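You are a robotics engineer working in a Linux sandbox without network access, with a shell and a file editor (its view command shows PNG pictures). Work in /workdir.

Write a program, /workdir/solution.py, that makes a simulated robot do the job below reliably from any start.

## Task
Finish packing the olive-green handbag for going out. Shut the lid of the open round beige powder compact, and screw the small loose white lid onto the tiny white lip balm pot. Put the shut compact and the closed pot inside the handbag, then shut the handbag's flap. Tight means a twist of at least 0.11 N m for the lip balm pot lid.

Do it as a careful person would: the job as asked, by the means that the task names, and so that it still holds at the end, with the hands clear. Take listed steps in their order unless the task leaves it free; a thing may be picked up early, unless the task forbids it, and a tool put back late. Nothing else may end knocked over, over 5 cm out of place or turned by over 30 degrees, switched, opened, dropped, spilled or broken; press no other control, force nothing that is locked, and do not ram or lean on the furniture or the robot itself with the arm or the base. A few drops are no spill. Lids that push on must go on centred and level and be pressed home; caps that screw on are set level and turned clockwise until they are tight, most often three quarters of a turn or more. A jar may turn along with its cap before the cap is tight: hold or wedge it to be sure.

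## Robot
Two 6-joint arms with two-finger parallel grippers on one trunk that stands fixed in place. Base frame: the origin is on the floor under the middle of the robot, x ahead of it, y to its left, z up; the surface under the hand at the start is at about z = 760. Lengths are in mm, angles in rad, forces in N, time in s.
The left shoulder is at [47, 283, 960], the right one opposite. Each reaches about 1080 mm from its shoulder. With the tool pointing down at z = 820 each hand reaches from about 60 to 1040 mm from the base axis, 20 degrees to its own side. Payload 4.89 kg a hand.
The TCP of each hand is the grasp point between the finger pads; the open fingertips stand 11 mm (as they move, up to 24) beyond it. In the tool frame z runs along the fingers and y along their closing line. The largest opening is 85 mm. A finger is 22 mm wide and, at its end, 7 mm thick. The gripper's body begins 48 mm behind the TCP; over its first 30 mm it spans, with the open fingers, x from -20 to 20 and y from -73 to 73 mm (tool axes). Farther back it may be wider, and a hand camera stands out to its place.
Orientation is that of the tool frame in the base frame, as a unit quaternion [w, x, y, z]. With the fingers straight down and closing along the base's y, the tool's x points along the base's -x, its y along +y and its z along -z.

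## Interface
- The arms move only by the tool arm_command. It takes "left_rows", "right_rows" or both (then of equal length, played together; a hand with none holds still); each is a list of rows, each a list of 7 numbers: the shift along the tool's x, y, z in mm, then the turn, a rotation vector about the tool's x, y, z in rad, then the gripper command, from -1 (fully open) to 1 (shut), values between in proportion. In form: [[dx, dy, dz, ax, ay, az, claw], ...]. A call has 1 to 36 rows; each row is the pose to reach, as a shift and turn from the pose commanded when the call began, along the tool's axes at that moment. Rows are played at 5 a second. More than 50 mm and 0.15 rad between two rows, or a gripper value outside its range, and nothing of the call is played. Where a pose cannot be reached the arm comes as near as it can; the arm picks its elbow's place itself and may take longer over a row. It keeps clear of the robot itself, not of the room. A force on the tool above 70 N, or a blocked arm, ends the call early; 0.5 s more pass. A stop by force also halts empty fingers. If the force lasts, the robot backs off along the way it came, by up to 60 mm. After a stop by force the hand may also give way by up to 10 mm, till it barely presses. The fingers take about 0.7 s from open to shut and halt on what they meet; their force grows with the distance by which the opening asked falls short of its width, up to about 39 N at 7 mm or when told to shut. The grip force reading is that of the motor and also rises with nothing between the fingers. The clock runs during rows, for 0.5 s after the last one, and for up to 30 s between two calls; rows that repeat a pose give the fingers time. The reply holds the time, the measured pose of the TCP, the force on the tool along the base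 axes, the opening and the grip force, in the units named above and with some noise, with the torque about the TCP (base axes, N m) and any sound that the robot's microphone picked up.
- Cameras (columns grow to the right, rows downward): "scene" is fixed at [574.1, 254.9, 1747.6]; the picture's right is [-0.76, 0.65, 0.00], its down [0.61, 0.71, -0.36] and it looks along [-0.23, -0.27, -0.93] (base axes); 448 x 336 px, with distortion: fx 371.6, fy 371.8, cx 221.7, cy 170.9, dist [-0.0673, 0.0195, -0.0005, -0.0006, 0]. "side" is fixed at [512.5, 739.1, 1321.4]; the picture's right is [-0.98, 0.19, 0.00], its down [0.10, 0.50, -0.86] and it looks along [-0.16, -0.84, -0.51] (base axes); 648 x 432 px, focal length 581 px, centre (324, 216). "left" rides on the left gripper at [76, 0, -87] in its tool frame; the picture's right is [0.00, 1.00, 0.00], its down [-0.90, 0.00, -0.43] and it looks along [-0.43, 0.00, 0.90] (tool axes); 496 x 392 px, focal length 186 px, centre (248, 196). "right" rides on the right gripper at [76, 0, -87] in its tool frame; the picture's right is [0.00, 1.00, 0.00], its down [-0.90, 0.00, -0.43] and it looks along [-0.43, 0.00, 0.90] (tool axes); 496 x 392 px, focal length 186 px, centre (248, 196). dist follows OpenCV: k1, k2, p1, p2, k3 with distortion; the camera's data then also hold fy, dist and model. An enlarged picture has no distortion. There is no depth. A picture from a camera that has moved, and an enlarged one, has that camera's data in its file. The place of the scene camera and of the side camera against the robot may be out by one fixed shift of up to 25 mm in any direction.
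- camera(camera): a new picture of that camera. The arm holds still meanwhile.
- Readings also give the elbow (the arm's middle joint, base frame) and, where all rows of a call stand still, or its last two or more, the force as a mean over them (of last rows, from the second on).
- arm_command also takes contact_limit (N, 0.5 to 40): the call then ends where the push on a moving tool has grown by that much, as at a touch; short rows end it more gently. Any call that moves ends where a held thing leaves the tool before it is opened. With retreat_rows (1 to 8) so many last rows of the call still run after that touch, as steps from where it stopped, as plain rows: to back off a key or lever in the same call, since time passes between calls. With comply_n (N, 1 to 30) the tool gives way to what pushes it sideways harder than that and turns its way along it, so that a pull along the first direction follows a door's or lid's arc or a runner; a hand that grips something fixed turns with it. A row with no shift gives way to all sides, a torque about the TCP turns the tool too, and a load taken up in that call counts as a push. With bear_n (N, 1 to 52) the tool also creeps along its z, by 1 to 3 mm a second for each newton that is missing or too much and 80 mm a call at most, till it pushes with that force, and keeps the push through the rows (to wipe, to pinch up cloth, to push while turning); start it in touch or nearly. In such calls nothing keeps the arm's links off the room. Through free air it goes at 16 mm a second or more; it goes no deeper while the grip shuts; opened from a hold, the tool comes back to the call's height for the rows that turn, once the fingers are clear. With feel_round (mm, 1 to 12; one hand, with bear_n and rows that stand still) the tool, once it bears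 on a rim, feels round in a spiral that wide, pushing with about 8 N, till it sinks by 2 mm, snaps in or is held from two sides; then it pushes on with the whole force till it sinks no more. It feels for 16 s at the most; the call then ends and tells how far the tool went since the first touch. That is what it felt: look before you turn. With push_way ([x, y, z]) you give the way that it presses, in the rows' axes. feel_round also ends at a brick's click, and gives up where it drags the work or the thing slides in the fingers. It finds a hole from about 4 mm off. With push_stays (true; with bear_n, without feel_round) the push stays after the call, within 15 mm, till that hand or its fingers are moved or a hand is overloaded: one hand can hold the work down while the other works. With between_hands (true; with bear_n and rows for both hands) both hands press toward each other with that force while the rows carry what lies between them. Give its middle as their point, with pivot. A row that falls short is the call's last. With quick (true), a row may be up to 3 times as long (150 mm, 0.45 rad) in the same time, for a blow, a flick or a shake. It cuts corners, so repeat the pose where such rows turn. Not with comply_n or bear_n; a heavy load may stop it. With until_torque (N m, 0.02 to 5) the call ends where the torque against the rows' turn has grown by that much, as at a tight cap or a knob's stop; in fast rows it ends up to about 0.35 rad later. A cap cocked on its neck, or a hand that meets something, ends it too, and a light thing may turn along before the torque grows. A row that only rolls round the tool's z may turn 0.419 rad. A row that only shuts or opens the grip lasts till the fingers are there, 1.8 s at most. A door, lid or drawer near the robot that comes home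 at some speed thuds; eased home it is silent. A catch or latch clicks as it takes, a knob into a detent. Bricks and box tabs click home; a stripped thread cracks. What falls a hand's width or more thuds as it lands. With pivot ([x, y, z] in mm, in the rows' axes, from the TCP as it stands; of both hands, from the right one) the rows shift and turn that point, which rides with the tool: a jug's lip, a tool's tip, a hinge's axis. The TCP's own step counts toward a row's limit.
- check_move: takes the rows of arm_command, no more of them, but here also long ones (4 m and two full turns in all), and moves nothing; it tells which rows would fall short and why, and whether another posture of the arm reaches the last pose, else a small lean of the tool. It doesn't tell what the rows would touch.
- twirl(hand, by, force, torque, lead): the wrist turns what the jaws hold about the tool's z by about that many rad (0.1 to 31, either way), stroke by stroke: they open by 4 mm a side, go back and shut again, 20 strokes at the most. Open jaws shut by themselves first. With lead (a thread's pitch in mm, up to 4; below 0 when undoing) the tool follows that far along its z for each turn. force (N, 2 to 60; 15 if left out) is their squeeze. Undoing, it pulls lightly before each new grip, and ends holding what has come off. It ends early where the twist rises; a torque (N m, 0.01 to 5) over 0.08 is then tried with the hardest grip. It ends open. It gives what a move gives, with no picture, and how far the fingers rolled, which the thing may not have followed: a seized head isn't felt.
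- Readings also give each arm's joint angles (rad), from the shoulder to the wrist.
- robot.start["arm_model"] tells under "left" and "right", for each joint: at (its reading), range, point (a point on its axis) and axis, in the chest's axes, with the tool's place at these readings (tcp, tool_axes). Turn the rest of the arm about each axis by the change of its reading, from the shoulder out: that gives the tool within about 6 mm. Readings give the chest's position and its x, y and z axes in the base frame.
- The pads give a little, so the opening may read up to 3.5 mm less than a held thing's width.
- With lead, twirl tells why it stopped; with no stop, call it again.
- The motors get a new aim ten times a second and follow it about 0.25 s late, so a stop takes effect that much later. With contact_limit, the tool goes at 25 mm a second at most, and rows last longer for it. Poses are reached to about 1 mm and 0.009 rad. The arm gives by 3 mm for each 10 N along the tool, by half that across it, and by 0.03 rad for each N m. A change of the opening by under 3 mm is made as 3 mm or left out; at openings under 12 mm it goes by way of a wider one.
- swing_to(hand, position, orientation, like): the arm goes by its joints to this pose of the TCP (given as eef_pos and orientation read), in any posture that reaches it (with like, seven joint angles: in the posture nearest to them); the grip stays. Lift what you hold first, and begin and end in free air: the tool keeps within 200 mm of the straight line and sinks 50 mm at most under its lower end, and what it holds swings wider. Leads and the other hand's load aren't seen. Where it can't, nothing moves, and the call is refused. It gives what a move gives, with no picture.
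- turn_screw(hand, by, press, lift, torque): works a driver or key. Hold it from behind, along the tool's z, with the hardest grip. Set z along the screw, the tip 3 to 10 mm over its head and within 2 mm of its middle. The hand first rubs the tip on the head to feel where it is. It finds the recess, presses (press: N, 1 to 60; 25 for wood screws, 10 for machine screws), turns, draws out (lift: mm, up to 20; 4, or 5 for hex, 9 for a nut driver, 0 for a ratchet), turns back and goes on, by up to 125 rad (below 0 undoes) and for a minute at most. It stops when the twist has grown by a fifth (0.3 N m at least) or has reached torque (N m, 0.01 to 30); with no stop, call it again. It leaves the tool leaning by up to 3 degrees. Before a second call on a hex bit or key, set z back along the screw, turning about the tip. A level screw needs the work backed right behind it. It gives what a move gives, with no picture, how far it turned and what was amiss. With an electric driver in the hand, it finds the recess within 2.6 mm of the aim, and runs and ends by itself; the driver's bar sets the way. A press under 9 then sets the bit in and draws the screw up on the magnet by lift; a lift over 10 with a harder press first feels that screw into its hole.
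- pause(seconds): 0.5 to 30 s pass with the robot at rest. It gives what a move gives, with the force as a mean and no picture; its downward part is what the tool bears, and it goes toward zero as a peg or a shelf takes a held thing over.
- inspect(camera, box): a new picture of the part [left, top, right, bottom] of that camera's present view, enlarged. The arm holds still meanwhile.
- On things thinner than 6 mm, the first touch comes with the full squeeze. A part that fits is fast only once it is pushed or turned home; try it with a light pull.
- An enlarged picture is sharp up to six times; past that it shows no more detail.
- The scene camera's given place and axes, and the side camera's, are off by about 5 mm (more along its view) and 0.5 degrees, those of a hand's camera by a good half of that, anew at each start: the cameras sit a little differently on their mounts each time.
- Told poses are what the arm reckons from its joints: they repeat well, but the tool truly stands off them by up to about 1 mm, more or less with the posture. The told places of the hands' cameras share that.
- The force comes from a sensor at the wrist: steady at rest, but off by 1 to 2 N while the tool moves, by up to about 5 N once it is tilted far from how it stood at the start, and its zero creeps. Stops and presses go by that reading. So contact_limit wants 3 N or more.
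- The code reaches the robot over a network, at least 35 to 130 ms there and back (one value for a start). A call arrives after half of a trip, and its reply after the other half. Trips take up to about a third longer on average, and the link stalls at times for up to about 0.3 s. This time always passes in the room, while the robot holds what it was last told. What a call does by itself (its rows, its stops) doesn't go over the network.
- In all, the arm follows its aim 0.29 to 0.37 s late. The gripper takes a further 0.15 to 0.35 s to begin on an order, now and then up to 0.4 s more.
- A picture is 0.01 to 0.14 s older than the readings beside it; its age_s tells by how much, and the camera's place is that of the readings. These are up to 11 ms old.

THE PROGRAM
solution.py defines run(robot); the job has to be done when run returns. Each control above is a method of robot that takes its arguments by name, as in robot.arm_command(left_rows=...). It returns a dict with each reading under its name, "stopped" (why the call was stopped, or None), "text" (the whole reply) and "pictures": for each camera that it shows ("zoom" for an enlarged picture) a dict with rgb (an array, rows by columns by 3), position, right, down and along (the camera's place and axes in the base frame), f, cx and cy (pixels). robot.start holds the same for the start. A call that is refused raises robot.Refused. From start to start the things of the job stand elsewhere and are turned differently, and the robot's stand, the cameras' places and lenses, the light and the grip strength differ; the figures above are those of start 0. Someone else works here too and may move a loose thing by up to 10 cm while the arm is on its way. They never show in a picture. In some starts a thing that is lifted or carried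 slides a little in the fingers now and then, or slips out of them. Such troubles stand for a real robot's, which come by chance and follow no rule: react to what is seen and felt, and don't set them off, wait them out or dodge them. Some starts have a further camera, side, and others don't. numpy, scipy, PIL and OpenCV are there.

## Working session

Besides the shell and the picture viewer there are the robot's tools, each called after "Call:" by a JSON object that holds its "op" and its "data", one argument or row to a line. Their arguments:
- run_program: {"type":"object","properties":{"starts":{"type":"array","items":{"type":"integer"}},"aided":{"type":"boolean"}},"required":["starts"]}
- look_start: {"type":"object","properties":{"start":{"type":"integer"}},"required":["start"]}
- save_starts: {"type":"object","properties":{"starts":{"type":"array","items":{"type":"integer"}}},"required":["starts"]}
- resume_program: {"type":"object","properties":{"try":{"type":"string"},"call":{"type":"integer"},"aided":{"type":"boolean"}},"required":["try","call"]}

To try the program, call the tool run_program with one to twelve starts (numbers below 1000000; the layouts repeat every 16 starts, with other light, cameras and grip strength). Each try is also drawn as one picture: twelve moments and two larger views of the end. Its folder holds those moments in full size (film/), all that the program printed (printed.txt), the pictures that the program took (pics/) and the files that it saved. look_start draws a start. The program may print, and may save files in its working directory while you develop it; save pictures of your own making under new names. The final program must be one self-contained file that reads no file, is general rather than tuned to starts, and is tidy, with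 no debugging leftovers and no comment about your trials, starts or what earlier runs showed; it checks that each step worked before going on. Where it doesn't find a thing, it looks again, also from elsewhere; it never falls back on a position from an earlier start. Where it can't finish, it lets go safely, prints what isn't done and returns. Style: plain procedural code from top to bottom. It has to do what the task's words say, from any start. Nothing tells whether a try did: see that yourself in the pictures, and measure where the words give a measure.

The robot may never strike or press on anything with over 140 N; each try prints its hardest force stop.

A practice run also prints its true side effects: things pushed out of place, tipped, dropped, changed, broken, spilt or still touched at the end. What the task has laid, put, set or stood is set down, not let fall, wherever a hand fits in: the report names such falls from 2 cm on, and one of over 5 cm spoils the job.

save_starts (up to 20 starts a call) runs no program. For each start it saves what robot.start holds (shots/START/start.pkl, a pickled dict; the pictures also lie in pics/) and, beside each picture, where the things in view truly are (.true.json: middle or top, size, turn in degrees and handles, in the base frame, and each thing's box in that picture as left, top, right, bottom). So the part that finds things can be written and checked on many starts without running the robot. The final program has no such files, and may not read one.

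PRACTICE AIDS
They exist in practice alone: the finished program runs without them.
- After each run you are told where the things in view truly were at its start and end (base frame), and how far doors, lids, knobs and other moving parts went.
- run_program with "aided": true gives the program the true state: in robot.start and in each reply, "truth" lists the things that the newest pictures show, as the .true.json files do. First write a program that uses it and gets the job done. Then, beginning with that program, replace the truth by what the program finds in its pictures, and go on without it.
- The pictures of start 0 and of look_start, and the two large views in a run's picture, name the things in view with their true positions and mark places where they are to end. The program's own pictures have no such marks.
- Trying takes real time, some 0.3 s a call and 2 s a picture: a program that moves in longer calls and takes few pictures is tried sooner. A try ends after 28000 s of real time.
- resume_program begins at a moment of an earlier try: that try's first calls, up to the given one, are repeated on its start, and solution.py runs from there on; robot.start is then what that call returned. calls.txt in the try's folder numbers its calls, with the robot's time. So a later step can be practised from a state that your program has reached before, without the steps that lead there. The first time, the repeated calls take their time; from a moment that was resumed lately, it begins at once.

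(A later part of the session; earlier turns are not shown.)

```bash
cd /workdir/dev; cat p3.py
```

```text
# ---------------------------------------------------------------- moving

def reading(hand, what):
    return state.reply[f"{hand}_{what}"]


def pose(hand):
    w, x, y, z = reading(hand, "orientation")
    return np.array(reading(hand, "eef_pos"), float), Rot.from_quat([x, y, z, w]).as_matrix()


def shifted(at, shift):
    return at[0] + shift, at[1]


def play(hand, poses, opening=None, **options):
    """Move through the poses and settle. Returns why the move stopped early, if it did."""
    if opening is not None:
        state.claw[hand] = 1 - 2 * opening / 85
    for first in range(0, len(poses), 34):
        tcp, axes = pose(hand)
        rows = [np.r_[(p - tcp) @ axes, Rot.from_matrix(axes.T @ r).as_rotvec(), state.claw[hand]].tolist()
                for p, r in poses[first:first + 34]]
        state.reply = state.robot.arm_command(**{f"{hand}_rows": rows + rows[-1:] * 2}, **options)
        held = state.held
        if held and held.hand == hand and reading(hand, "opening") < 2 * SIZE[held.name][0] - 8:
            state.held, state.things[held.name], state.last_seen[held.name] = None, None, tcp
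            raise Setback(f"the {held.name} slipped out of the fingers")
        if state.reply["stopped"]:
            return state.reply["stopped"]
    return None


def slide(hand, goal, step=25, opening=None, **options):
    return play(hand, between(hand, pose(hand), goal, step), opening, **options)


def set_fingers(hand, opening):
    play(hand, [pose(hand)] * 3, opening)


def in_workspace(point):
    return np.all((point > WORKSPACE[0]) & (point < WORKSPACE[1]))


def travel(hand, goal):
    """Go to a pose by a short way of three straight legs that keeps clear of the things."""
    start, opening = pose(hand), reading(hand, "opening")
    load = state.held if state.held and state.held.hand == hand else None
    least = min(6, gaps(hand, [start, goal], opening, load=load).min() - 2)

    def length(a, b):
        return np.linalg.norm(a[0] - b[0])

    def closeness(a, b):
        room = gaps(hand, between(hand, a, b, 20), opening, load=load)
        return np.inf if room.min() < least else (np.maximum(25 - room, 0) ** 2).sum()

    def exits(end):
        corners = [shifted(end, shift) for shift in DETOURS if not shift[:2].any() or in_workspace(end[0] + shift)]
        return [(1.1 * length(end, corner) + closeness(end, corner), corner) for corner in corners]

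    routes = [(first + length(a, b) + last, (a, b)) for (first, a), (last, b) in itertools.product(exits(start), exits(goal))]
    corners = cheapest(routes, closeness)
    if corners is None:
        raise Setback(f"no clear way for the {hand} hand")
    legs = [between(hand, a, b) for a, b in zip([start, *corners], [*corners, goal])]
    stopped = play(hand, [at for leg in legs for at in leg + leg[-1:] * (len(leg) > 1)])
    if stopped or length(pose(hand), goal) > 8:
        raise Setback(f"the {hand} hand did not get where it was sent ({stopped})")


def park(hand):
    if np.linalg.norm(pose(hand)[0] - state.rest[hand][0]) > 20:
        travel(hand, state.rest[hand])


def reach(hand, goal, opening=None):
    """Travel with one hand, the other one out of its way; the fingers narrow before it or widen after it."""
    park(OTHER[hand])
    if opening is not None and opening < reading(hand, "opening") - 2:
        set_fingers(hand, opening)
    travel(hand, goal)
    if opening is not None and opening > reading(hand, "opening") + 2:
        set_fingers(hand, opening)


# ---------------------------------------------------------------- looking

def as_view(picture, eye, axes):
    return {"rgb": picture["rgb"], "f": picture["f"], "centre": np.array([picture["cx"], picture["cy"]]) - 0.5, "eye": eye, "axes": axes}


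def hand_view(hand, picture):
    (tcp, axes), (mount, mount_axes) = pose(hand), state.mount[hand]
    return as_view(picture, tcp + axes @ mount, axes @ mount_axes)


def enlarged(hand, box):
    return state.robot.inspect(camera=hand, box=[int(edge) for edge in box])["pictures"]["zoom"]


def picture_of(hand, foot, radius, height=0):
    """An enlarged picture of the upright cylinder over foot."""
    whole = hand_view(hand, state.robot.start["pictures"][hand])
    frame = np.array(whole["rgb"].shape[1::-1])
    rims = np.vstack([arc(radius, z, 0, np.pi, 12)[:, 0] for z in (0, height)])
    pixels = np.clip(project(whole, rims + foot[:3]), 0, frame)
    size = frame * max(1 / 6, *np.ptp(pixels, axis=0) / frame)
    corner = np.clip((pixels.min(0) + pixels.max(0) - size) / 2, 0, frame - size)
    return hand_view(hand, enlarged(hand, [*corner, *corner + size]))


def calibrate(hand):
    """Find how the camera sits on this hand, and what tint it gives the table."""
    state.mount[hand] = MOUNT, MOUNT_AXES
    for _ in range(3):
        boxes = [118, 220, 206, 290], [290, 220, 378, 290]
        score, error = fit_mount([as_view(enlarged(hand, box), MOUNT, MOUNT_AXES) for box in boxes])
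        if score > 0.65:
            state.mount[hand] = MOUNT + error[:3], Rot.from_rotvec(error[3:]).as_matrix() @ MOUNT_AXES
            break
        slide(hand, shifted(pose(hand), np.array([-40, 0, 0])), opening=85)
    view = picture_of(hand, pose(hand)[0] * [1, 1, 0] + TABLE * UP, 900)
    pixels = project(view, GRID[75:275:3, 75:-75:3]).reshape(-1, 2)
    light = sample(view["rgb"], pixels).sum(1)
    state.table_tint[hand] = np.median(sample(tints(view), pixels)[light > np.median(light[light > 0])], 0)


def note_bare_table(hand, view):
    """Mark the cells that show the table's own tint and no sharp contrast."""
    pixels = project(view, GRID)
    grey = log_colours(view).mean(2)
    calm = sample((cv2.morphologyEx(grey, cv2.MORPH_GRADIENT, np.ones((3, 3))) < 0.14).astype(np.uint8), pixels)[..., 0] > 0
    tint, light = sample(tints(view), pixels), sample(grey, pixels)[..., 0]
    alike = calm & (np.linalg.norm(tint - state.table_tint[hand], axis=2) < 0.04)
    if alike.sum() > 500:
        bare = calm & (np.linalg.norm(tint - np.median(tint[alike], 0), axis=2) < 0.045) & (light > np.median(light[alike]) - 0.7)
        state.bare |= cv2.morphologyEx(cv2.medianBlur(bare.astype(np.uint8), 3), cv2.MORPH_OPEN, np.ones((7, 7)))


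def recognise(hand, view, name, middle, radius):
    """The best fits of a thing near middle whose colour is right, as (score, place)."""
    tint, found = tints(view) - state.table_tint[hand], []
    for score, place in candidates(view, name, middle, radius, 4):
        face = np.vstack([arc(SIZE[name][0] * share, SIZE[name][1], 0, np.pi)[:, 0] for share in (0.4, 0.75)])
        red, yellow = np.median(sample(tint, project(view, face + place[:3])), 0)
        if (0.02 < red < 0.25 and 0.1 < yellow < 0.4) if "compact" in name else (red < 0.03 and yellow < 0.13):
            found.append((score, place))
    return found


def look_closely(hand, name, guess, least):
    """The thing's place if it shows near the guess with at least that match, else None."""
    radius, height = (58, 75) if name == "open compact" else (SIZE[name][0] + 18, SIZE[name][1])
    view = picture_of(hand, guess, radius, height)
    note_bare_table(hand, view)
    score, place = (recognise(hand, view, name, guess, 12) + [(0, None)])[0]
    if score < least:
        return None
    if name != "open compact":
        return place
    score, place = fit_compact_lid(view, place)
    if score > 0.35:
        return place
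    unmoved = guess[4] and np.linalg.norm(place[:2] - guess[:2]) < 3
    return np.r_[place[:3], guess[3:]] if unmoved else None


def go_and_look(points, eye):
    """Bring a camera as near as it can get over eye, with these points well in its view. Returns its hand."""
    options = []
    for hand, yaw in itertools.product(SIDE, np.arange(12) * np.pi / 6):
        axes = Rot.from_euler("z", yaw).as_matrix() @ np.diag([-1.0, 1, -1])
        wanted = np.array([*eye[:2], TABLE + 440]) - MOUNT[0] * axes[:, 0]
        tcp = np.clip(wanted, *WORKSPACE)
        aside, below, ahead = ((np.array(points) - tcp - axes @ MOUNT) @ axes @ MOUNT_AXES).T
        askew = 1500 * np.maximum(abs(below / ahead + 0.33) - 0.25, 0) + 200 * abs(aside / ahead)
        roll = posture(hand, [pose(hand), (tcp, axes)])[1]
        way = 60 * abs(roll[1] - roll[0]) + 0.5 * np.linalg.norm(tcp - pose(hand)[0])
        options.append((3 * np.linalg.norm(tcp - wanted) + askew.max() + way + RNG.uniform(0, 100 * state.setbacks), (hand, (tcp, axes))))
    choice = cheapest(options, lambda hand, at: risk(hand, [at], 85))
    if choice is None:
        raise Setback("no hand can get a view")
    reach(*choice)
    return choice[0]


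def find_bag():
    """Fit the bag, first roughly in a whole picture and then finely, from more and more places."""
    bag = state.things["bag"]
    for x, y in (500, 170), (400, 350), (550, -100), (650, 300), (350, 100):
        middle = np.array([x, y, TABLE]) if bag is None else bag[:3] + 100 * UP
        hand = go_and_look([middle], middle - [40, 0, 0])
        score, bag = fit_bag(picture_of(hand, middle, 900), state.table_tint[hand])
        if score < 0.25:
            bag = None
            continue
        score, bag = fit(picture_of(hand, placed([0, 30, 160], [bag])[0], 180), "bag", bag, [3, 3, 0, 0.03, 0], (4, 2, 1, 0))
        if score > 0.45:
            state.things["bag"] = bag
            choose_rests()
            return hand
    raise Setback("the bag is not to be seen")


def search(spots, eye):
    """From over eye, look for the missing things round each of these spots."""
    middles = [np.array([*spot[:2], TABLE]) for spot in spots]
    hand = go_and_look(middles, eye)
    for middle in middles:
        view = picture_of(hand, middle, 170)
        note_bare_table(hand, view)
        for name in missing():
            for score, place in recognise(hand, view, name, middle, 155)[:2]:
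                taken = any(at is not None and distance(other, at, place[:3] + 5 * UP) < 8 for other, at in state.things.items())
                if score > 0.7 * SURE[name] and state.things[name] is None and not taken:
                    state.things[name] = look_closely(hand, name, place, SURE[name])


def missing():
    return [name for name, place in state.things.items() if place is None]


def survey():
    """Find the bag and the missing things: where they were last, all over the table, and round the bag."""
    find_bag()
    views = [([state.last_seen[name]], state.last_seen[name]) for name in missing() if name in state.last_seen]
    views.append((itertools.product((380, 590), (-30, -240, -450)), (440, -200)))
    for angle in 0, 0.9, -0.9, 1.8, -1.8, 2.7, -2.7:
        spots = placed(np.outer([140, 320], [np.sin(angle), np.cos(angle), 0]), [state.things["bag"]])[0]
        views.append((spots, spots[1]))
    views += [(itertools.product((380, 590, 800), (y - 105, y + 105)), (550, y)) for y in (-380, 0, 380)]
    while missing() and views:
        search(*views.pop(0))
    if missing():
        raise Setback("not to be seen: " + ", ".join(missing()))
```

```bash
cd /workdir/dev; cat p4.py
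```

```text
# ---------------------------------------------------------------- picking up and setting down

def look_again(hand, name):
    """Check from close by that a thing is still where it was. Returns how far off it is."""
    state.last_seen[name] = before = state.things[name]
    state.things[name] = place = look_closely(hand, name, before, 0.75 * SURE[name])
    if place is None:
        raise Setback(f"the {name} is not where it was")
    return place[:3] - before[:3]


def grip_pose(name, axes):
    """The pose that takes a thing at the very ends of the pads, their lowest corner at GRIP_HEIGHT."""
    end = axes @ [-np.clip(14 * axes[2, 0], -8, 8), 0, tip(2 * SIZE[name][0])]
    end[2] = tip(2 * SIZE[name][0]) * axes[2, 2] - 9.5 * abs(axes[2, 0])
    return state.things[name][:3] + GRIP_HEIGHT[name] * UP - end, axes


def backed_off(at, length=60):
    return shifted(at, 10 * UP - length * at[1][:, 2])


def plan_pick(name, hands, tilts, roll_wanted=None):
    place = state.things[name]

    def extra(hand, axes):
        grip = grip_pose(name, axes)
        hover = backed_off(grip)
        if hidden(hover[0] + axes @ MOUNT, name, place) > 0.25:
            return np.inf
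        poses, opening = [grip] + between(hand, grip, hover, 20), OPENING[name]
        return risk(hand, poses, opening, name) if gaps(hand, poses, opening).min() > 4 else np.inf

    return cheapest(attitudes(hands, place[:3], tilts, roll_wanted=roll_wanted), extra)


def pick(name, hand, axes):
    reach(hand, backed_off(grip_pose(name, axes)), OPENING[name])
    look_again(hand, name)
    grip = grip_pose(name, axes)
    way = between(hand, pose(hand), backed_off(grip, 25), 20) + between(hand, backed_off(grip, 25), grip, 10)
    if play(hand, way, contact_limit=8):
        raise Setback(f"the fingers met something on the way to the {name}")
    slide(hand, grip)
    set_fingers(hand, 0)
    if abs(reading(hand, "opening") - 2 * SIZE[name][0] + 1) > 3.5:
        set_fingers(hand, OPENING[name])
        raise Setback(f"the fingers did not get the {name}")
    (tcp, axes), place = pose(hand), state.things.pop(name)
    state.held = SimpleNamespace(name=name, hand=hand, place=place, foot=(place[:3] - tcp) @ axes, axes=axes)
    play(hand, [shifted(grip, 10 * UP)] + between(hand, shifted(grip, 10 * UP), backed_off(grip), 20))


def look_at_load():
    """See where the held thing now sits in the fingers; its height counts as kept unless another fits clearly better."""
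    held = state.held
    tcp, axes = pose(held.hand)
    foot = tcp + axes @ held.foot
    view = picture_of(held.hand, foot, SIZE[held.name][0] + 12, SIZE[held.name][1])
    kept, place = fit(view, held.name, [*foot, 0, 0], [0.8, 0.8, 0, 0, 0], (4, 2, 1, 0))
    slid, elsewhere = fit(view, held.name, [*foot, 0, 0], [3.5, 3.5, 3.5, 0, 0], (8, 4, 2, 1, 0))
    if max(kept, slid) > 0.3:
        held.foot = ((elsewhere if slid > kept + 0.1 else place)[:3] - tcp) @ axes


def let_go(hand, opening):
    state.held = None
    set_fingers(hand, opening)


def room_to_turn(hand, point, touching=None):
    """The risk of rolling the upright hand all the way round, low over this point."""
    poses = [upright(hand, point[:3] + height * UP, roll) for roll in np.linspace(-2.85, 2.85, 13) for height in (35, 70, 110)]
    return risk(hand, poses, 45, touching)


def set_down():
    """Stand the held thing on the nearest roomy spot of bare table."""
    held = state.held
    hand, name = held.hand, held.name
    spots = GRID[60:270:10, 100:-100:10].reshape(-1, 3)
    room = bare_table(spots, air_counts=False)
    for other, place in state.things.items():
        if place is not None:
            room = np.minimum(room, np.min([distance(other, place, spots + z * UP) for z in (5, 70, 190)], 0) - 60 * (other == "bag"))
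    lack = np.maximum(SIZE[name][0] + 55 - room, 0)

    def extra(spot, turn):
        axes = Rot.from_euler("z", turn).as_matrix() @ held.axes
        at = spot - axes @ held.foot, axes
        cost = risk(hand, [at, backed_off(at)], OPENING[name], load=held)
        return cost + room_to_turn(state.packer, spot) if cost < np.inf else cost

    options = [(np.linalg.norm(spot - held.place[:3]) + 15 * short + 100 * abs(turn), (spot, turn))
               for spot, short in zip(spots, lack) if short < 30 for turn in (0, 0.8, -0.8)]
    choice = cheapest(options, extra)
    spot, turn = choice or (held.place[:3], 0)
    axes = Rot.from_euler("z", turn).as_matrix() @ held.axes
    at = spot - axes @ held.foot, axes
    reach(hand, shifted(at, 60 * UP))
    slide(hand, shifted(at, 16 * UP))
    slide(hand, shifted(at, -3 * UP), 2, contact_limit=4)
    let_go(hand, OPENING[name])
    state.things[name] = np.r_[spot, held.place[3] + turn, held.place[4]]
    slide(hand, backed_off(pose(hand)))
    look_again(hand, name)


def move_to_room(name):
    """Take a thing from a cramped or distant place to one where the packing hand can work on it."""
    choice = plan_pick(name, SIDE, TILTS)
    if choice is None:
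        raise Setback(f"no hand gets at the {name}")
    pick(name, *choice)
    set_down()


def with_room(name, plan):
    """The result of plan(), after moving the thing to a roomier place if there is none as it stands."""
    choice = plan()
    if choice is None:
        move_to_room(name)
        choice = plan()
    if choice is None:
        raise Setback(f"there is no room to work on the {name}")
    return choice


# ---------------------------------------------------------------- the steps of the job

def compact_stroke(axes):
    """Poses in which the shut fingertips come down behind the compact's lid and fold it over."""
    place, poses = state.things["open compact"], []
    for angle in np.linspace(place[4] + 0.3, 0.14, 15):
        point, out = placed([[0, -55, 9], [0, -55, 10]], [[*place[:4], angle]], COMPACT_HINGE)[0]
        towards = (point - out) @ axes
        poses.append((point - axes @ [*np.clip(4 * towards[:2], -1, 1) * [11, 7], tip(0)], axes))
    return [backed_off(poses[0], 40), backed_off(poses[0], 15)] + poses


def shut_compact():
    if "open compact" not in state.things:
        return

    def extra(hand, axes):
        poses = compact_stroke(axes)
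        if gaps(hand, poses[:3], 0).min() < 4 or hidden(poses[0][0] + axes @ MOUNT, "open compact", state.things["open compact"]) > 0.25:
            return np.inf
        facing = (poses[-1][0] - poses[2][0])[:2] @ axes[:2, 0]
        return risk(hand, poses[::2] + [backed_off(poses[-1])], 0, "open compact") if facing > 30 else np.inf

    hand, axes = with_room("open compact", lambda: cheapest(attitudes(SIDE, state.things["open compact"][:3], [0]), extra))
    reach(hand, compact_stroke(axes)[0], 0)
    look_again(hand, "open compact")
    poses = compact_stroke(axes)
    if extra(hand, axes) == np.inf or play(hand, poses[:3] + poses[2:]):
        raise Setback("the compact's lid could not be folded over")
    place = state.things["open compact"]
    for force in 10, 24:
        play(hand, [pose(hand)] * 6, bear_n=force)
        height = pose(hand)[0][2] - tip(0) - TABLE
        if height < SIZE["shut compact"][1] + 1.2:
            break
    slide(hand, backed_off(pose(hand)), opening=85)
    if abs(height - SIZE["shut compact"][1]) > 2:
        raise Setback("the compact did not shut")
    del state.things["open compact"]
    state.things["shut compact"] = place
    look_again(hand, "shut compact")


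def turning(hand, angle, per_row, axis=np.zeros(3)):
    """Poses that wait for the push to build up and then turn clockwise about a point of the tool."""
    tcp, axes = pose(hand)
    turns = [axes @ Rot.from_euler("z", a).as_matrix() for a in np.r_[np.zeros(6), np.arange(0, angle, per_row)]]
    return [(tcp + (axes - turn) @ axis, turn) for turn in turns]


def hand_to_turn(name):
    place = state.things[name]
    if bare_table(place[None])[0] < 30:
        return None
    return cheapest([(300 * (hand != state.packer), (hand,)) for hand in SIDE], lambda hand: room_to_turn(hand, place, name))


def screw_lid_on():
    if "lid" not in state.things:
        return
    hand, = with_room("pot", lambda: hand_to_turn("pot"))
    pick("lid", *with_room("lid", lambda: plan_pick("lid", [hand], [0], -2.8)))
    reach(hand, upright(hand, state.things["pot"][:3] + 105 * UP, -2.85))
    look_again(hand, "pot")
    look_at_load()
    pot, lid, axes = state.things["pot"], state.held, pose(hand)[1]
    seated = pot[:3] + 17.5 * UP - axes @ lid.foot, axes
    slide(hand, shifted(seated, 8 * UP), 10)
    play(hand, [pose(hand)] * 8, bear_n=10)
    if pose(hand)[0][2] > seated[0][2] + 1.5:
        play(hand, [pose(hand)] * 3, bear_n=10, feel_round=3)
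    if abs(pose(hand)[0][2] - seated[0][2]) > 2.5:
        slide(hand, shifted(seated, 60 * UP))
        raise Setback("the lid did not settle on the pot's neck")
    play(hand, turning(hand, 5.6, 0.2, lid.foot), bear_n=10, until_torque=0.25)
    let_go(hand, OPENING["lid"])
    slide(hand, shifted(pose(hand), 55 * UP))
    closed = look_closely(hand, "closed pot", pot, SURE["closed pot"])
    if closed is None:
        state.things["lid"] = None
        raise Setback("the lid is not on the pot")
    del state.things["pot"]
    state.things["closed pot"] = closed


def tighten_lid():
    """Wedge the pot against the table with the fingertips on its lid, and turn till the wrist feels the twist."""
    hand, = with_room("closed pot", lambda: hand_to_turn("closed pot"))
    top = state.things["closed pot"][:3] + (SIZE["closed pot"][1] + tip(9)) * UP
    roll = min(posture(hand, [pose(hand)])[1][0], 0.5)
    reach(hand, upright(hand, top + 45 * UP, roll), 9)
    top += look_again(hand, "closed pot")
    slide(hand, upright(hand, top + 10 * UP, roll))
    slide(hand, upright(hand, top + 3 * UP, roll))
    play(hand, [pose(hand)] * 4, bear_n=10)
    play(hand, turning(hand, 0.8, 0.03), bear_n=44, until_torque=0.25)
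    tight = play(hand, turning(hand, 0.8, 0.03), bear_n=48, until_torque=0.16)
    height = pose(hand)[0][2]
    slide(hand, shifted(pose(hand), 55 * UP))
    if not tight or abs(height - top[2]) > 1.8:
        raise Setback("the lid did not come tight")
    look_again(hand, "closed pot")


def plan_packing(load, end):
    """How deep a hand gets a load into one end of the bag: (merit, hand, end, pose above, pose inside)."""
    bag, hand = state.things["bag"], load.hand
    to_base = Rot.from_euler("z", bag[3]).as_matrix()
    radius = SIZE[load.name][0]

    def poses(choice, shares):
        x, y, z, lean_x, lean_y, yaw, slant_x, slant_y = choice
        axes = to_base @ Rot.from_rotvec([lean_x, lean_y, yaw]).as_matrix() @ [[0, -1, 0], [-1, 0, 0], [0, 0, -1]]
        foot = np.array([x, y, BAG_FLOOR + abs(z) + radius * np.hypot(lean_x, lean_y)])
        rise = np.array([slant_x, slant_y, 170 - foot[2]])
        return [(bag[:3] + to_base @ (foot + share * rise) - axes @ load.foot, axes) for share in shares]

    def merit(choices, _):
        shares = (0, 0.2, 0.45, 0.7, 1)
        ways = [at for choice in choices for at in poses(choice, shares)]
        room = gaps(hand, ways, 2 * radius + 8, load=load).reshape(len(choices), -1) - [0, 0, 0, 0, 5]
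        stretch = np.maximum(0.7 - posture(hand, ways[4::5])[0], 0)
        drop = abs(choices[:, 2]) + radius * np.hypot(choices[:, 3], choices[:, 4])
        return (-drop - 12 * np.maximum(3 - room, 0).sum(1) - 0.3 * np.maximum(8 - room, 0).sum(1)
                - np.maximum(30 - end * choices[:, 0], 0) - 30 * stretch)

    value, choice = climb(merit, [35 * end, 0, 15, 0.08, 0, 0, 0, -10], [8, 4, 12, 0.08, 0.12, 0.08, 15, 10], [0] * 7, 80)
    return value, hand, end, *poses(choice, (1, 0))


def as_load(name, hand):
    """A thing as it would hang in the upright hand."""
    foot = (tip(2 * SIZE[name][0]) + GRIP_HEIGHT[name]) * UP
    return SimpleNamespace(name=name, hand=hand, foot=foot, axes=np.diag([-1.0, 1, -1]))


def choose_packer():
    plans = [plan_packing(as_load("shut compact", hand), end) for hand in SIDE for end in (1, -1)]
    _, state.packer, state.free_end, _, _ = max(plans, key=lambda plan: plan[0])


def pack(name):
    if name not in state.things:
        return
    hand = state.packer
    _, _, _, above, _ = plan_packing(as_load(name, hand), state.free_end)
    pick(name, *with_room(name, lambda: plan_pick(name, [hand], [0], posture(hand, [above])[1][0])))
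    reach(hand, above)
    look_at_load()
    bag = state.things["bag"]
    score, place = fit(picture_of(hand, bag[:3] + 140 * UP, 140), "bag front", bag, [1.5, 1.5, 0, 0.015, 0])
    if score < 0.3:
        raise Setback("the bag is not where it was")
    state.things["bag"] = place
    value, _, _, above, inside = plan_packing(state.held, state.free_end)
    if value < -60:
        raise Setback("the hand does not fit into the bag")
    travel(hand, above)
    slide(hand, inside, 6, contact_limit=4)
    tcp, axes = pose(hand)
    foot = tcp + axes @ state.held.foot
    if foot[2] > TABLE + BAG_FLOOR + 40:
        slide(hand, above)
        raise Setback(f"the {name} met something on its way into the bag")
    let_go(hand, 2 * SIZE[name][0] + 7)
    slide(hand, above, 15)
    state.free_end *= -1


def pack_compact():
    pack("shut compact")


def pack_pot():
    pack("closed pot")


def flap_stroke(axes):
    """Poses in which the shut fingers come down behind the flap's fold and push it past upright."""
    bag = state.things["bag"]
    back = np.array([-np.sin(bag[3]), np.cos(bag[3]), 0])
    folds = placed([0, -101, 0], [[*bag[:4], angle] for angle in np.linspace(bag[4], np.radians(72), 18)], BAG_HINGE)
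    poses = [(fold + 15 * back + 12 * UP, axes) for fold in folds]
    return [shifted(poses[0], 14 * back + rise * UP) for rise in (70, 35, 0, 0)] + poses


def shut_flap():
    bag = state.things["bag"]

    def extra(hand, axes):
        poses = flap_stroke(axes)
        return risk(hand, poses[:3], 0) + risk(hand, poses[4::4], 0, "bag")

    choice = cheapest(attitudes(SIDE, flap_stroke(None)[0][0], [0]), extra)
    if choice is None:
        raise Setback("no hand gets behind the flap")
    hand, axes = choice
    poses = flap_stroke(axes)
    reach(hand, poses[0], 0)
    play(hand, poses + poses[-1:] * 4)
    slide(hand, shifted(pose(hand), 120 * UP))
    state.things["bag"] = np.r_[bag[:4], 0]


def come_clear():
    """Get both hands up and empty, standing down whatever is still held."""
    if state.held:
        set_down()
    for hand in SIDE:
        if pose(hand)[0][2] < TABLE + 80:
            slide(hand, backed_off(pose(hand)))


def carry_out(step):
    """Do a step, looking round anew after each setback. True if it got done."""
    for state.setbacks in range(6):
        try:
            if state.setbacks or missing():
                come_clear()
                survey()
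            step()
            return True
        except (Setback, state.robot.Refused) as trouble:
            print(f"Setback: {trouble}")
    return False


def run(robot):
    state.robot, state.reply, state.held, state.packer = robot, robot.start, None, None
    state.claw, state.mount, state.table_tint, state.last_seen = dict.fromkeys(SIDE, -1.0), {}, {}, {}
    state.things = dict.fromkeys(["bag", "open compact", "pot", "lid"])
    state.bare = np.zeros(GRID.shape[:2], np.uint8)
    for hand in SIDE:
        calibrate(hand)
    steps = [(choose_packer, "finding the things"), (shut_compact, "shutting the compact"),
             (screw_lid_on, "screwing the lid on"), (tighten_lid, "tightening the lid"),
             (pack_compact, "packing the compact"), (pack_pot, "packing the pot"), (shut_flap, "shutting the flap")]
    while steps and carry_out(steps[0][0]):
        steps.pop(0)
    try:
        come_clear()
        for hand in SIDE:
            park(hand)
    except (Setback, robot.Refused) as trouble:
        print(f"Setback: {trouble}")
    print("Not done: " + ", ".join(words for _, words in steps) if steps else "The handbag is packed and shut.")
```

```bash
cd /workdir/dev; cat dbg.py; echo ------; cat mock.py; echo -----; cat mm.sh lg.sh ed.py pre.py vw.py; ls ../runs | tail -20
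```

```text
# ======== DEBUG
import time as _t, traceback as _tb, pickle as _pk
np.set_printoptions(precision=1, suppress=True, linewidth=200)
_print = print
def print(*a, **k):
    _print(*a, file=open('log.txt', 'a'))
    if str(a[0]).startswith(('Setback', 'Not', 'The', 'Trace')): _print(*a)
def _f(x):
    if isinstance(x, np.ndarray):
        if x.shape == (3, 3): return 'R(yaw%d tilt%d)' % (np.degrees(np.arctan2(-x[1, 0], -x[0, 0])), np.degrees(np.arccos(min(1, -x[2, 2]))))
        if x.shape == (5,): return str(np.r_[x[:3], np.degrees(x[3:])])
        return str(x) if x.size < 10 else 'arr'
    if isinstance(x, (tuple, list)): return '(' + ' '.join(_f(i) for i in x[:5]) + (' ..%d' % len(x) if len(x) > 5 else '') + ')'
    if isinstance(x, dict): return 'view'
    if isinstance(x, float): return '%.2f' % x
    if isinstance(x, SimpleNamespace): return 'load' + _f(x.foot)
    return str(x)[:60]
def _wrap(n, args=True):
    g = globals()[n]
    def w(*a, **k):
        t = _t.process_time(); r = g(*a, **k)
        print('  ', n, _f(a) if args else '', '->', _f(r), '%.1fs' % (_t.process_time() - t), flush=True); return r
    globals()[n] = w
for _n in 'fit_mount fit_bag look_closely plan_packing plan_pick hand_to_turn fit_compact_lid'.split(): _wrap(_n)
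_play, _rec, _fit, _po, _co, _run = play, recognise, fit, picture_of, carry_out, run
_N = [0]; _V = []
def play(hand, poses, opening=None, **o):
    try: return _play(hand, poses, opening, **o)
    finally:
        r = state.reply
        print('#%d t%.0f' % (_N[0], r['clock']), hand[0], len(poses), o or '', _f(pose(hand)), 'F', r[hand + '_contact_force'], 'Mz', r[hand + '_moment'][2], 'o', r[hand + '_opening'], r['stopped'] or '', r.get('heard') or '', flush=True)
def recognise(hand, view, name, middle, radius):
    r = _rec(hand, view, name, middle, radius)
    if radius < 100: print('     rec', name, _f(r[:1]))
    return r
def fit(view, name, guess, spread, *a):
    r = _fit(view, name, guess, spread, *a)
    if name.startswith('bag') or state.held and name == state.held.name: print('     fit', name, _f(np.array(guess)), _f(r))
    return r
def picture_of(hand, middle, radius, height=0):
    v = _po(hand, middle, radius, height); _V.append(dict(v, call=_N[0], hand=hand, middle=middle, radius=radius, tint=state.table_tint.get(hand), things=dict(state.things), held=state.held and dict(vars(state.held)))); return v
def carry_out(step):
    print('=====', step.__name__, {k: _f(v) for k, v in state.things.items()}); return _co(step)
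class _R:
    def __init__(s, r): s.r = r
    def __getattr__(s, n):
        a = getattr(s.r, n)
        if n in ('start', 'Refused'): return a
        def c(**k):
            _N[0] += 1; r = a(**k)
            for t in r.get('truth') or []:
                if n == 'inspect' and ('balm' in t['name'] or 'beige' in t['name']): print('     T', _N[0], t['name'][-9:], t['centre'], t.get('yaw'), t.get('tilt'))
            return r
        return c
def run(robot):
    try: _run(_R(robot))
    except Exception: print(_tb.format_exc())
    _pk.dump(_V, open('views.pkl', 'wb')); cv2.imwrite('bare.png', state.bare[::-1, ::-1] * 255)
------
# offline kinematic mock with perfect perception: python3 mock.py 0-15 | r0-20
import sys,numpy as np,time,collections
import sol as S
from truth import truth
LID={0:(360,10),2:(360,10),7:(360,10),1:(360,-90),3:(310,-40),4:(310,-40),6:(310,-40),11:(310,-40),5:(360,-40),9:(360,-40),12:(360,-40),10:(310,-90),15:(310,-90),8:(410,-40),13:(410,-40),14:(410,10)}
st=S.state; LOG=[]; T=[0]
def layout(s):
    t=truth(s); b=t['olive handbag_top']; c=t.get('powder compact'); p=t.get('lip balm pot')
    if c is None or p is None:
        import pickle,glob
        D=pickle.load(open(glob.glob(f'../runs/01[23]_start{s+16}/data.pkl')[0],'rb'))['full']['truth']; c=D['powder compact']; p=D['lip balm pot']
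    return {'bag':np.array([*b['top'][:2],760,np.radians(b['yaw']),S.FLAP_OPEN]),'open compact':np.array([*c['centre'][:2],760,np.radians(c['yaw']),1.745]),'pot':np.array([*p['centre'][:2],760,0,0.]),'lid':np.array([*LID[s],760,0,0.])}
def rand(seed):
    g=np.random.default_rng(seed); W={'bag':np.array([g.uniform(360,670),g.uniform(50,335),760,g.uniform(-3.14,3.14),S.FLAP_OPEN])}
    for n,lo,hi in(('open compact',(310,-420),(600,40)),('pot',(295,-330),(650,100)),('lid',(310,-100),(410,20))):
        for _ in range(1000):
            p=np.array([*g.uniform(lo,hi),760,g.uniform(-3,3)*(n[0]=='o'),1.745*(n[0]=='o')])
            if all(min(S.distance(k,q,p[:3]+[0,0,z]) for z in(5,40))>(60 if n[0]=='o' else 30) for k,q in W.items()) and S.distance('bag',W['bag'],p[:3])>0 and not(abs((p-W['bag'])[:2]@[np.cos(W['bag'][3]),np.sin(W['bag'][3])])<118 and abs((p-W['bag'])[:2]@[-np.sin(W['bag'][3]),np.cos(W['bag'][3])])<48): break
        W[n]=p
    return W
P={};GR=[]
S.pose=lambda h:(P[h][0].copy(),P[h][1].copy())
def play(hand,poses,opening=None,**o):
    way=[P[hand]]+list(poses)
    for a,b in zip(way,way[1:]):
        rv=S.Rot.from_matrix(a[1].T@b[1]).as_rotvec()
        if np.linalg.norm(a[0]-b[0])>49 or np.linalg.norm(rv)>(.41 if np.hypot(*rv[:2])<1e-6 else .148): LOG.append('ROWLONG')
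    if S.posture(hand,poses)[0].min()<.25: LOG.append('UNREACH')
    T[0]+=len(poses)*.2+1
    P[hand]=poses[-1]
    if opening is not None: st.reply[hand+'_opening']=opening
    if opening==0 and GR: st.reply[hand+'_opening']=GR.pop()
    if st.held: st.reply[hand+'_opening']=2*S.SIZE[st.held.name][0]
    st.reply['heard']='click'
    if 'bear_n' in o:
        p=P[hand][0].copy()
        p[2]=(804 if len(poses)<15 else 801.2) if st.held else 805 if 'open compact' in st.things else 808.5 if p[2]<850 else 930
        P[hand]=(p,P[hand][1])
    if o.get('until_torque',1)<.22: return 'torque'
S.play=play
S.calibrate=lambda h:st.bare[55:,:].fill(1)
S.look_closely=lambda h,n,m,r=12:np.array(m)
S.look_at_load=lambda:None
S.picture_of=lambda *a:None
S.fit=lambda v,n,g,*a:(1,np.array(g))
S.find_bag=lambda:st.things.__setitem__('bag',W['bag']) or True
S.search=lambda h,m:st.things.update({k:W[k] for k in S.missing() if k in W})
S.flap_is_shut=lambda *a:True
_sv=S.survey
def sv(): W.update({k:v for k,v in st.things.items() if v is not None}); _sv()
S.survey=sv
_pick=S.pick
def pick(n,h,R,*a): LOG.append('%s:%s%d'%(n,h[0],round(np.degrees(np.arccos(min(1,-R[2,2])))))); GR[:]=[2*S.SIZE[n][0]]; _pick(n,h,R,*a)
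S.pick=pick
_lg=S.let_go
def lg(h,o):
    f=P[h][0]+P[h][1]@st.held.foot; LOG[-1]+='>(%d,%d,%d)'%(f[0],f[1],f[2]-760); _lg(h,o)
S.let_go=lg
S.print=lambda *a:LOG.append(str(a[0]).upper()) if not a[0].startswith('The') else None
a=sys.argv[1]; lo,hi=map(int,a.lstrip('r').split('-'))
for s in range(lo,hi+1):
    W=rand(s) if a[0]=='r' else layout(s); LOG.clear(); T[0]=0; t=time.time()
    for h in S.SIDE: P[h]=(np.array([500,-200.*S.SIDE[h],1200]),np.diag([-1.,1,-1]))
    S.run(S.SimpleNamespace(start={'left_opening':85,'right_opening':85},Refused=ZeroDivisionError))
    if len(sys.argv)<3 or any(l.isupper() for l in LOG): print(s,st.packer,'t%d cpu%d'%(T[0],time.time()-t),' '.join(k+('x%d'%n)*(n>1) for k,n in collections.Counter(LOG).items()),flush=True)
-----
cd /workdir/dev; export OMP_NUM_THREADS=1 OPENBLAS_NUM_THREADS=1; (python3 mock.py ${1:-0-7} $3 > m1.txt 2>&1 & python3 mock.py ${2:-8-15} $3 > m2.txt 2>&1; wait); cat m1.txt m2.txt | sed 's/NOT DONE: \([^,]*\),.*/NOT DONE: \1/'
# lg.sh run 'sed range'
sed -n "$2" /workdir/runs/$1/log.txt | sed -E "s/ +/ /g; s/\[ /[/g; s/ 760\. 0\. 0\. ?//g; s/stopped in row ([0-9]+) \([a-z ]+\): the (.{14}).*/STOP\1 \2/; s/[{}']//g; s/contact_limit/cl/; s/until_torque/ut/" | grep -v look_closely | cut -c1-170
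def rep(f,a,b,n=1):
    f='/workdir/dev/'+f; s=open(f).read()
    assert s.count(a)>=1,('missing',a[:60]); assert n==0 or s.count(a)==n,('count',s.count(a),a[:60])
    open(f,'w').write(s.replace(a,b))
def fn(f,name,new):
    import re
    f='/workdir/dev/'+f; s=open(f).read(); i=s.index('def '+name+'('); m=re.search(r'\n\n\n',s[i:]); j=i+m.start()+1 if m else len(s)
    open(f,'w').write(s[:i]+new.strip('\n')+'\n'+s[j:] if new else s[:i]+s[j+2:])

np.set_printoptions(precision=1, suppress=True, linewidth=200)
def setup(robot):
    state.robot, state.reply, state.held, state.packer = robot, robot.start, None, None
    state.claw, state.mount, state.table_tint = {h: max(-1, 1 - 2 * reading(h, "opening") / 85) for h in SIDE}, {}, {}
    state.things = {}; state.setbacks = 0; state.last_seen = {}; state.bare = np.zeros(GRID.shape[:2], np.uint8)
def rows_of(hand, poses):
    tcp, axes = pose(hand)
    return {hand + "_rows": [np.r_[(p - tcp) @ axes, Rot.from_matrix(axes.T @ r).as_rotvec(), state.claw[hand]].tolist() for p, r in poses]}
# vw.py run ncols height calls...
import sys,pickle,glob
from util import *
import sol as S
V=pickle.load(open(glob.glob('/workdir/runs/'+sys.argv[1]+'/views.pkl')[0],'rb'))
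want=set()
for a in sys.argv[4:]:
    lo,_,hi=a.partition('-'); want|=set(range(int(lo),int(hi or lo)+1))
ims=[]
for v in V:
    if v['call'] in want:
        im=v['rgb'].copy(); cv2.putText(im,str(v['call']),(5,25),0,.8,(255,255,0),2); ims.append(im)
sheet(ims,int(sys.argv[2]),int(sys.argv[3]))
016_start0
017_start0
018_start33
018_start34
018_start35
018_start36
018_start37
018_start38
019_start36
020_start33
021_start33
022_start36
023_start39
023_start40
023_start41
023_start43
023_start44
023_start46
023_start47
028_start36
```

```bash
cd /workdir/runs; grep -h -E "bear_n': 10" 023_start*/log.txt | sed -E 's/ +/ /g' | awk '{print}' | grep -v " 6 {" | sed -E "s/.* ([rl]) ([0-9]+) \{[^}]*\} \(\[ ?([^]]*)\].*/\2: \3/" | awk '{printf "%s %s | ", $1, $NF} END {print ""}'; for f in 023_start*/log.txt 018_start*/log.txt; do sed -n '/===== shut_flap/,$p' $f | grep -c click; done | tr '\n' ' '; grep -h -o -E "(click|thud|crack).*" 023_start*/log.txt | sort | uniq -c; cat ../dev/expo.py; cat ../dev/util.py
```

```text
8: 803.6 | 34: 801.1 | 4: 810.3 | 8: 805.4 | 34: 802.7 | 4: 809.4 | 8: 804.2 | 34: 801.3 | 4: 809.9 | 8: 804.5 | 34: 801.8 | 4: 810. | 8: 808.8 | 3: 804.7 | 34: 801.8 | 4: 810. | 8: 808. | 3: 804.3 | 34: 801.2 | 4: 809.4 | 
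1 1 1 1 1 0 1 0 0 0 1 1 1      12 click
import pickle,glob,numpy as np,cv2
from util import sheet
R=[]
for f in glob.glob('../shots/*/start.pkl'):
    P=pickle.load(open(f,'rb'))['pictures']
    for h in 'left','right':
        im=P[h]['rgb']; t=im[80:220,100:400]
        R.append((int(np.percentile(t.mean(2),65)),int(100*(t.max(2)>=252).mean()),f.split('/')[2]+h[0],im))
R.sort(key=lambda r:r[:2]); print(len(R),[r[:3] for r in R[:8]],[r[0] for r in R[::10]],[r[:3] for r in R[-24:]],sep='\n')
sheet([r[3] for r in R[:4]+R[-8:]],4,280)
import pickle,glob,cv2,numpy as np
def load(pat='/workdir/runs/*/data.pkl'):
    for f in sorted(glob.glob(pat),key=lambda f:int(f.split('start')[1].split('/')[0])):
        yield int(f.split('start')[1].split('/')[0]),pickle.load(open(f,'rb'))
def sheet(ims,n,H,out='/workdir/dev/v.png'):
    ims=[cv2.resize(i,(int(i.shape[1]*H/i.shape[0]),H),interpolation=cv2.INTER_AREA) for i in ims]
    ims=[i if i.ndim==3 else np.dstack([i]*3) for i in ims]
    W=max(i.shape[1] for i in ims)
    ims=[np.pad(i,((0,0),(0,W-i.shape[1]),(0,0))) for i in ims]
    while len(ims)%n: ims.append(ims[0]*0)
    cv2.imwrite(out,np.vstack([np.hstack(ims[i:i+n]) for i in range(0,len(ims),n)])[...,::-1])
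```

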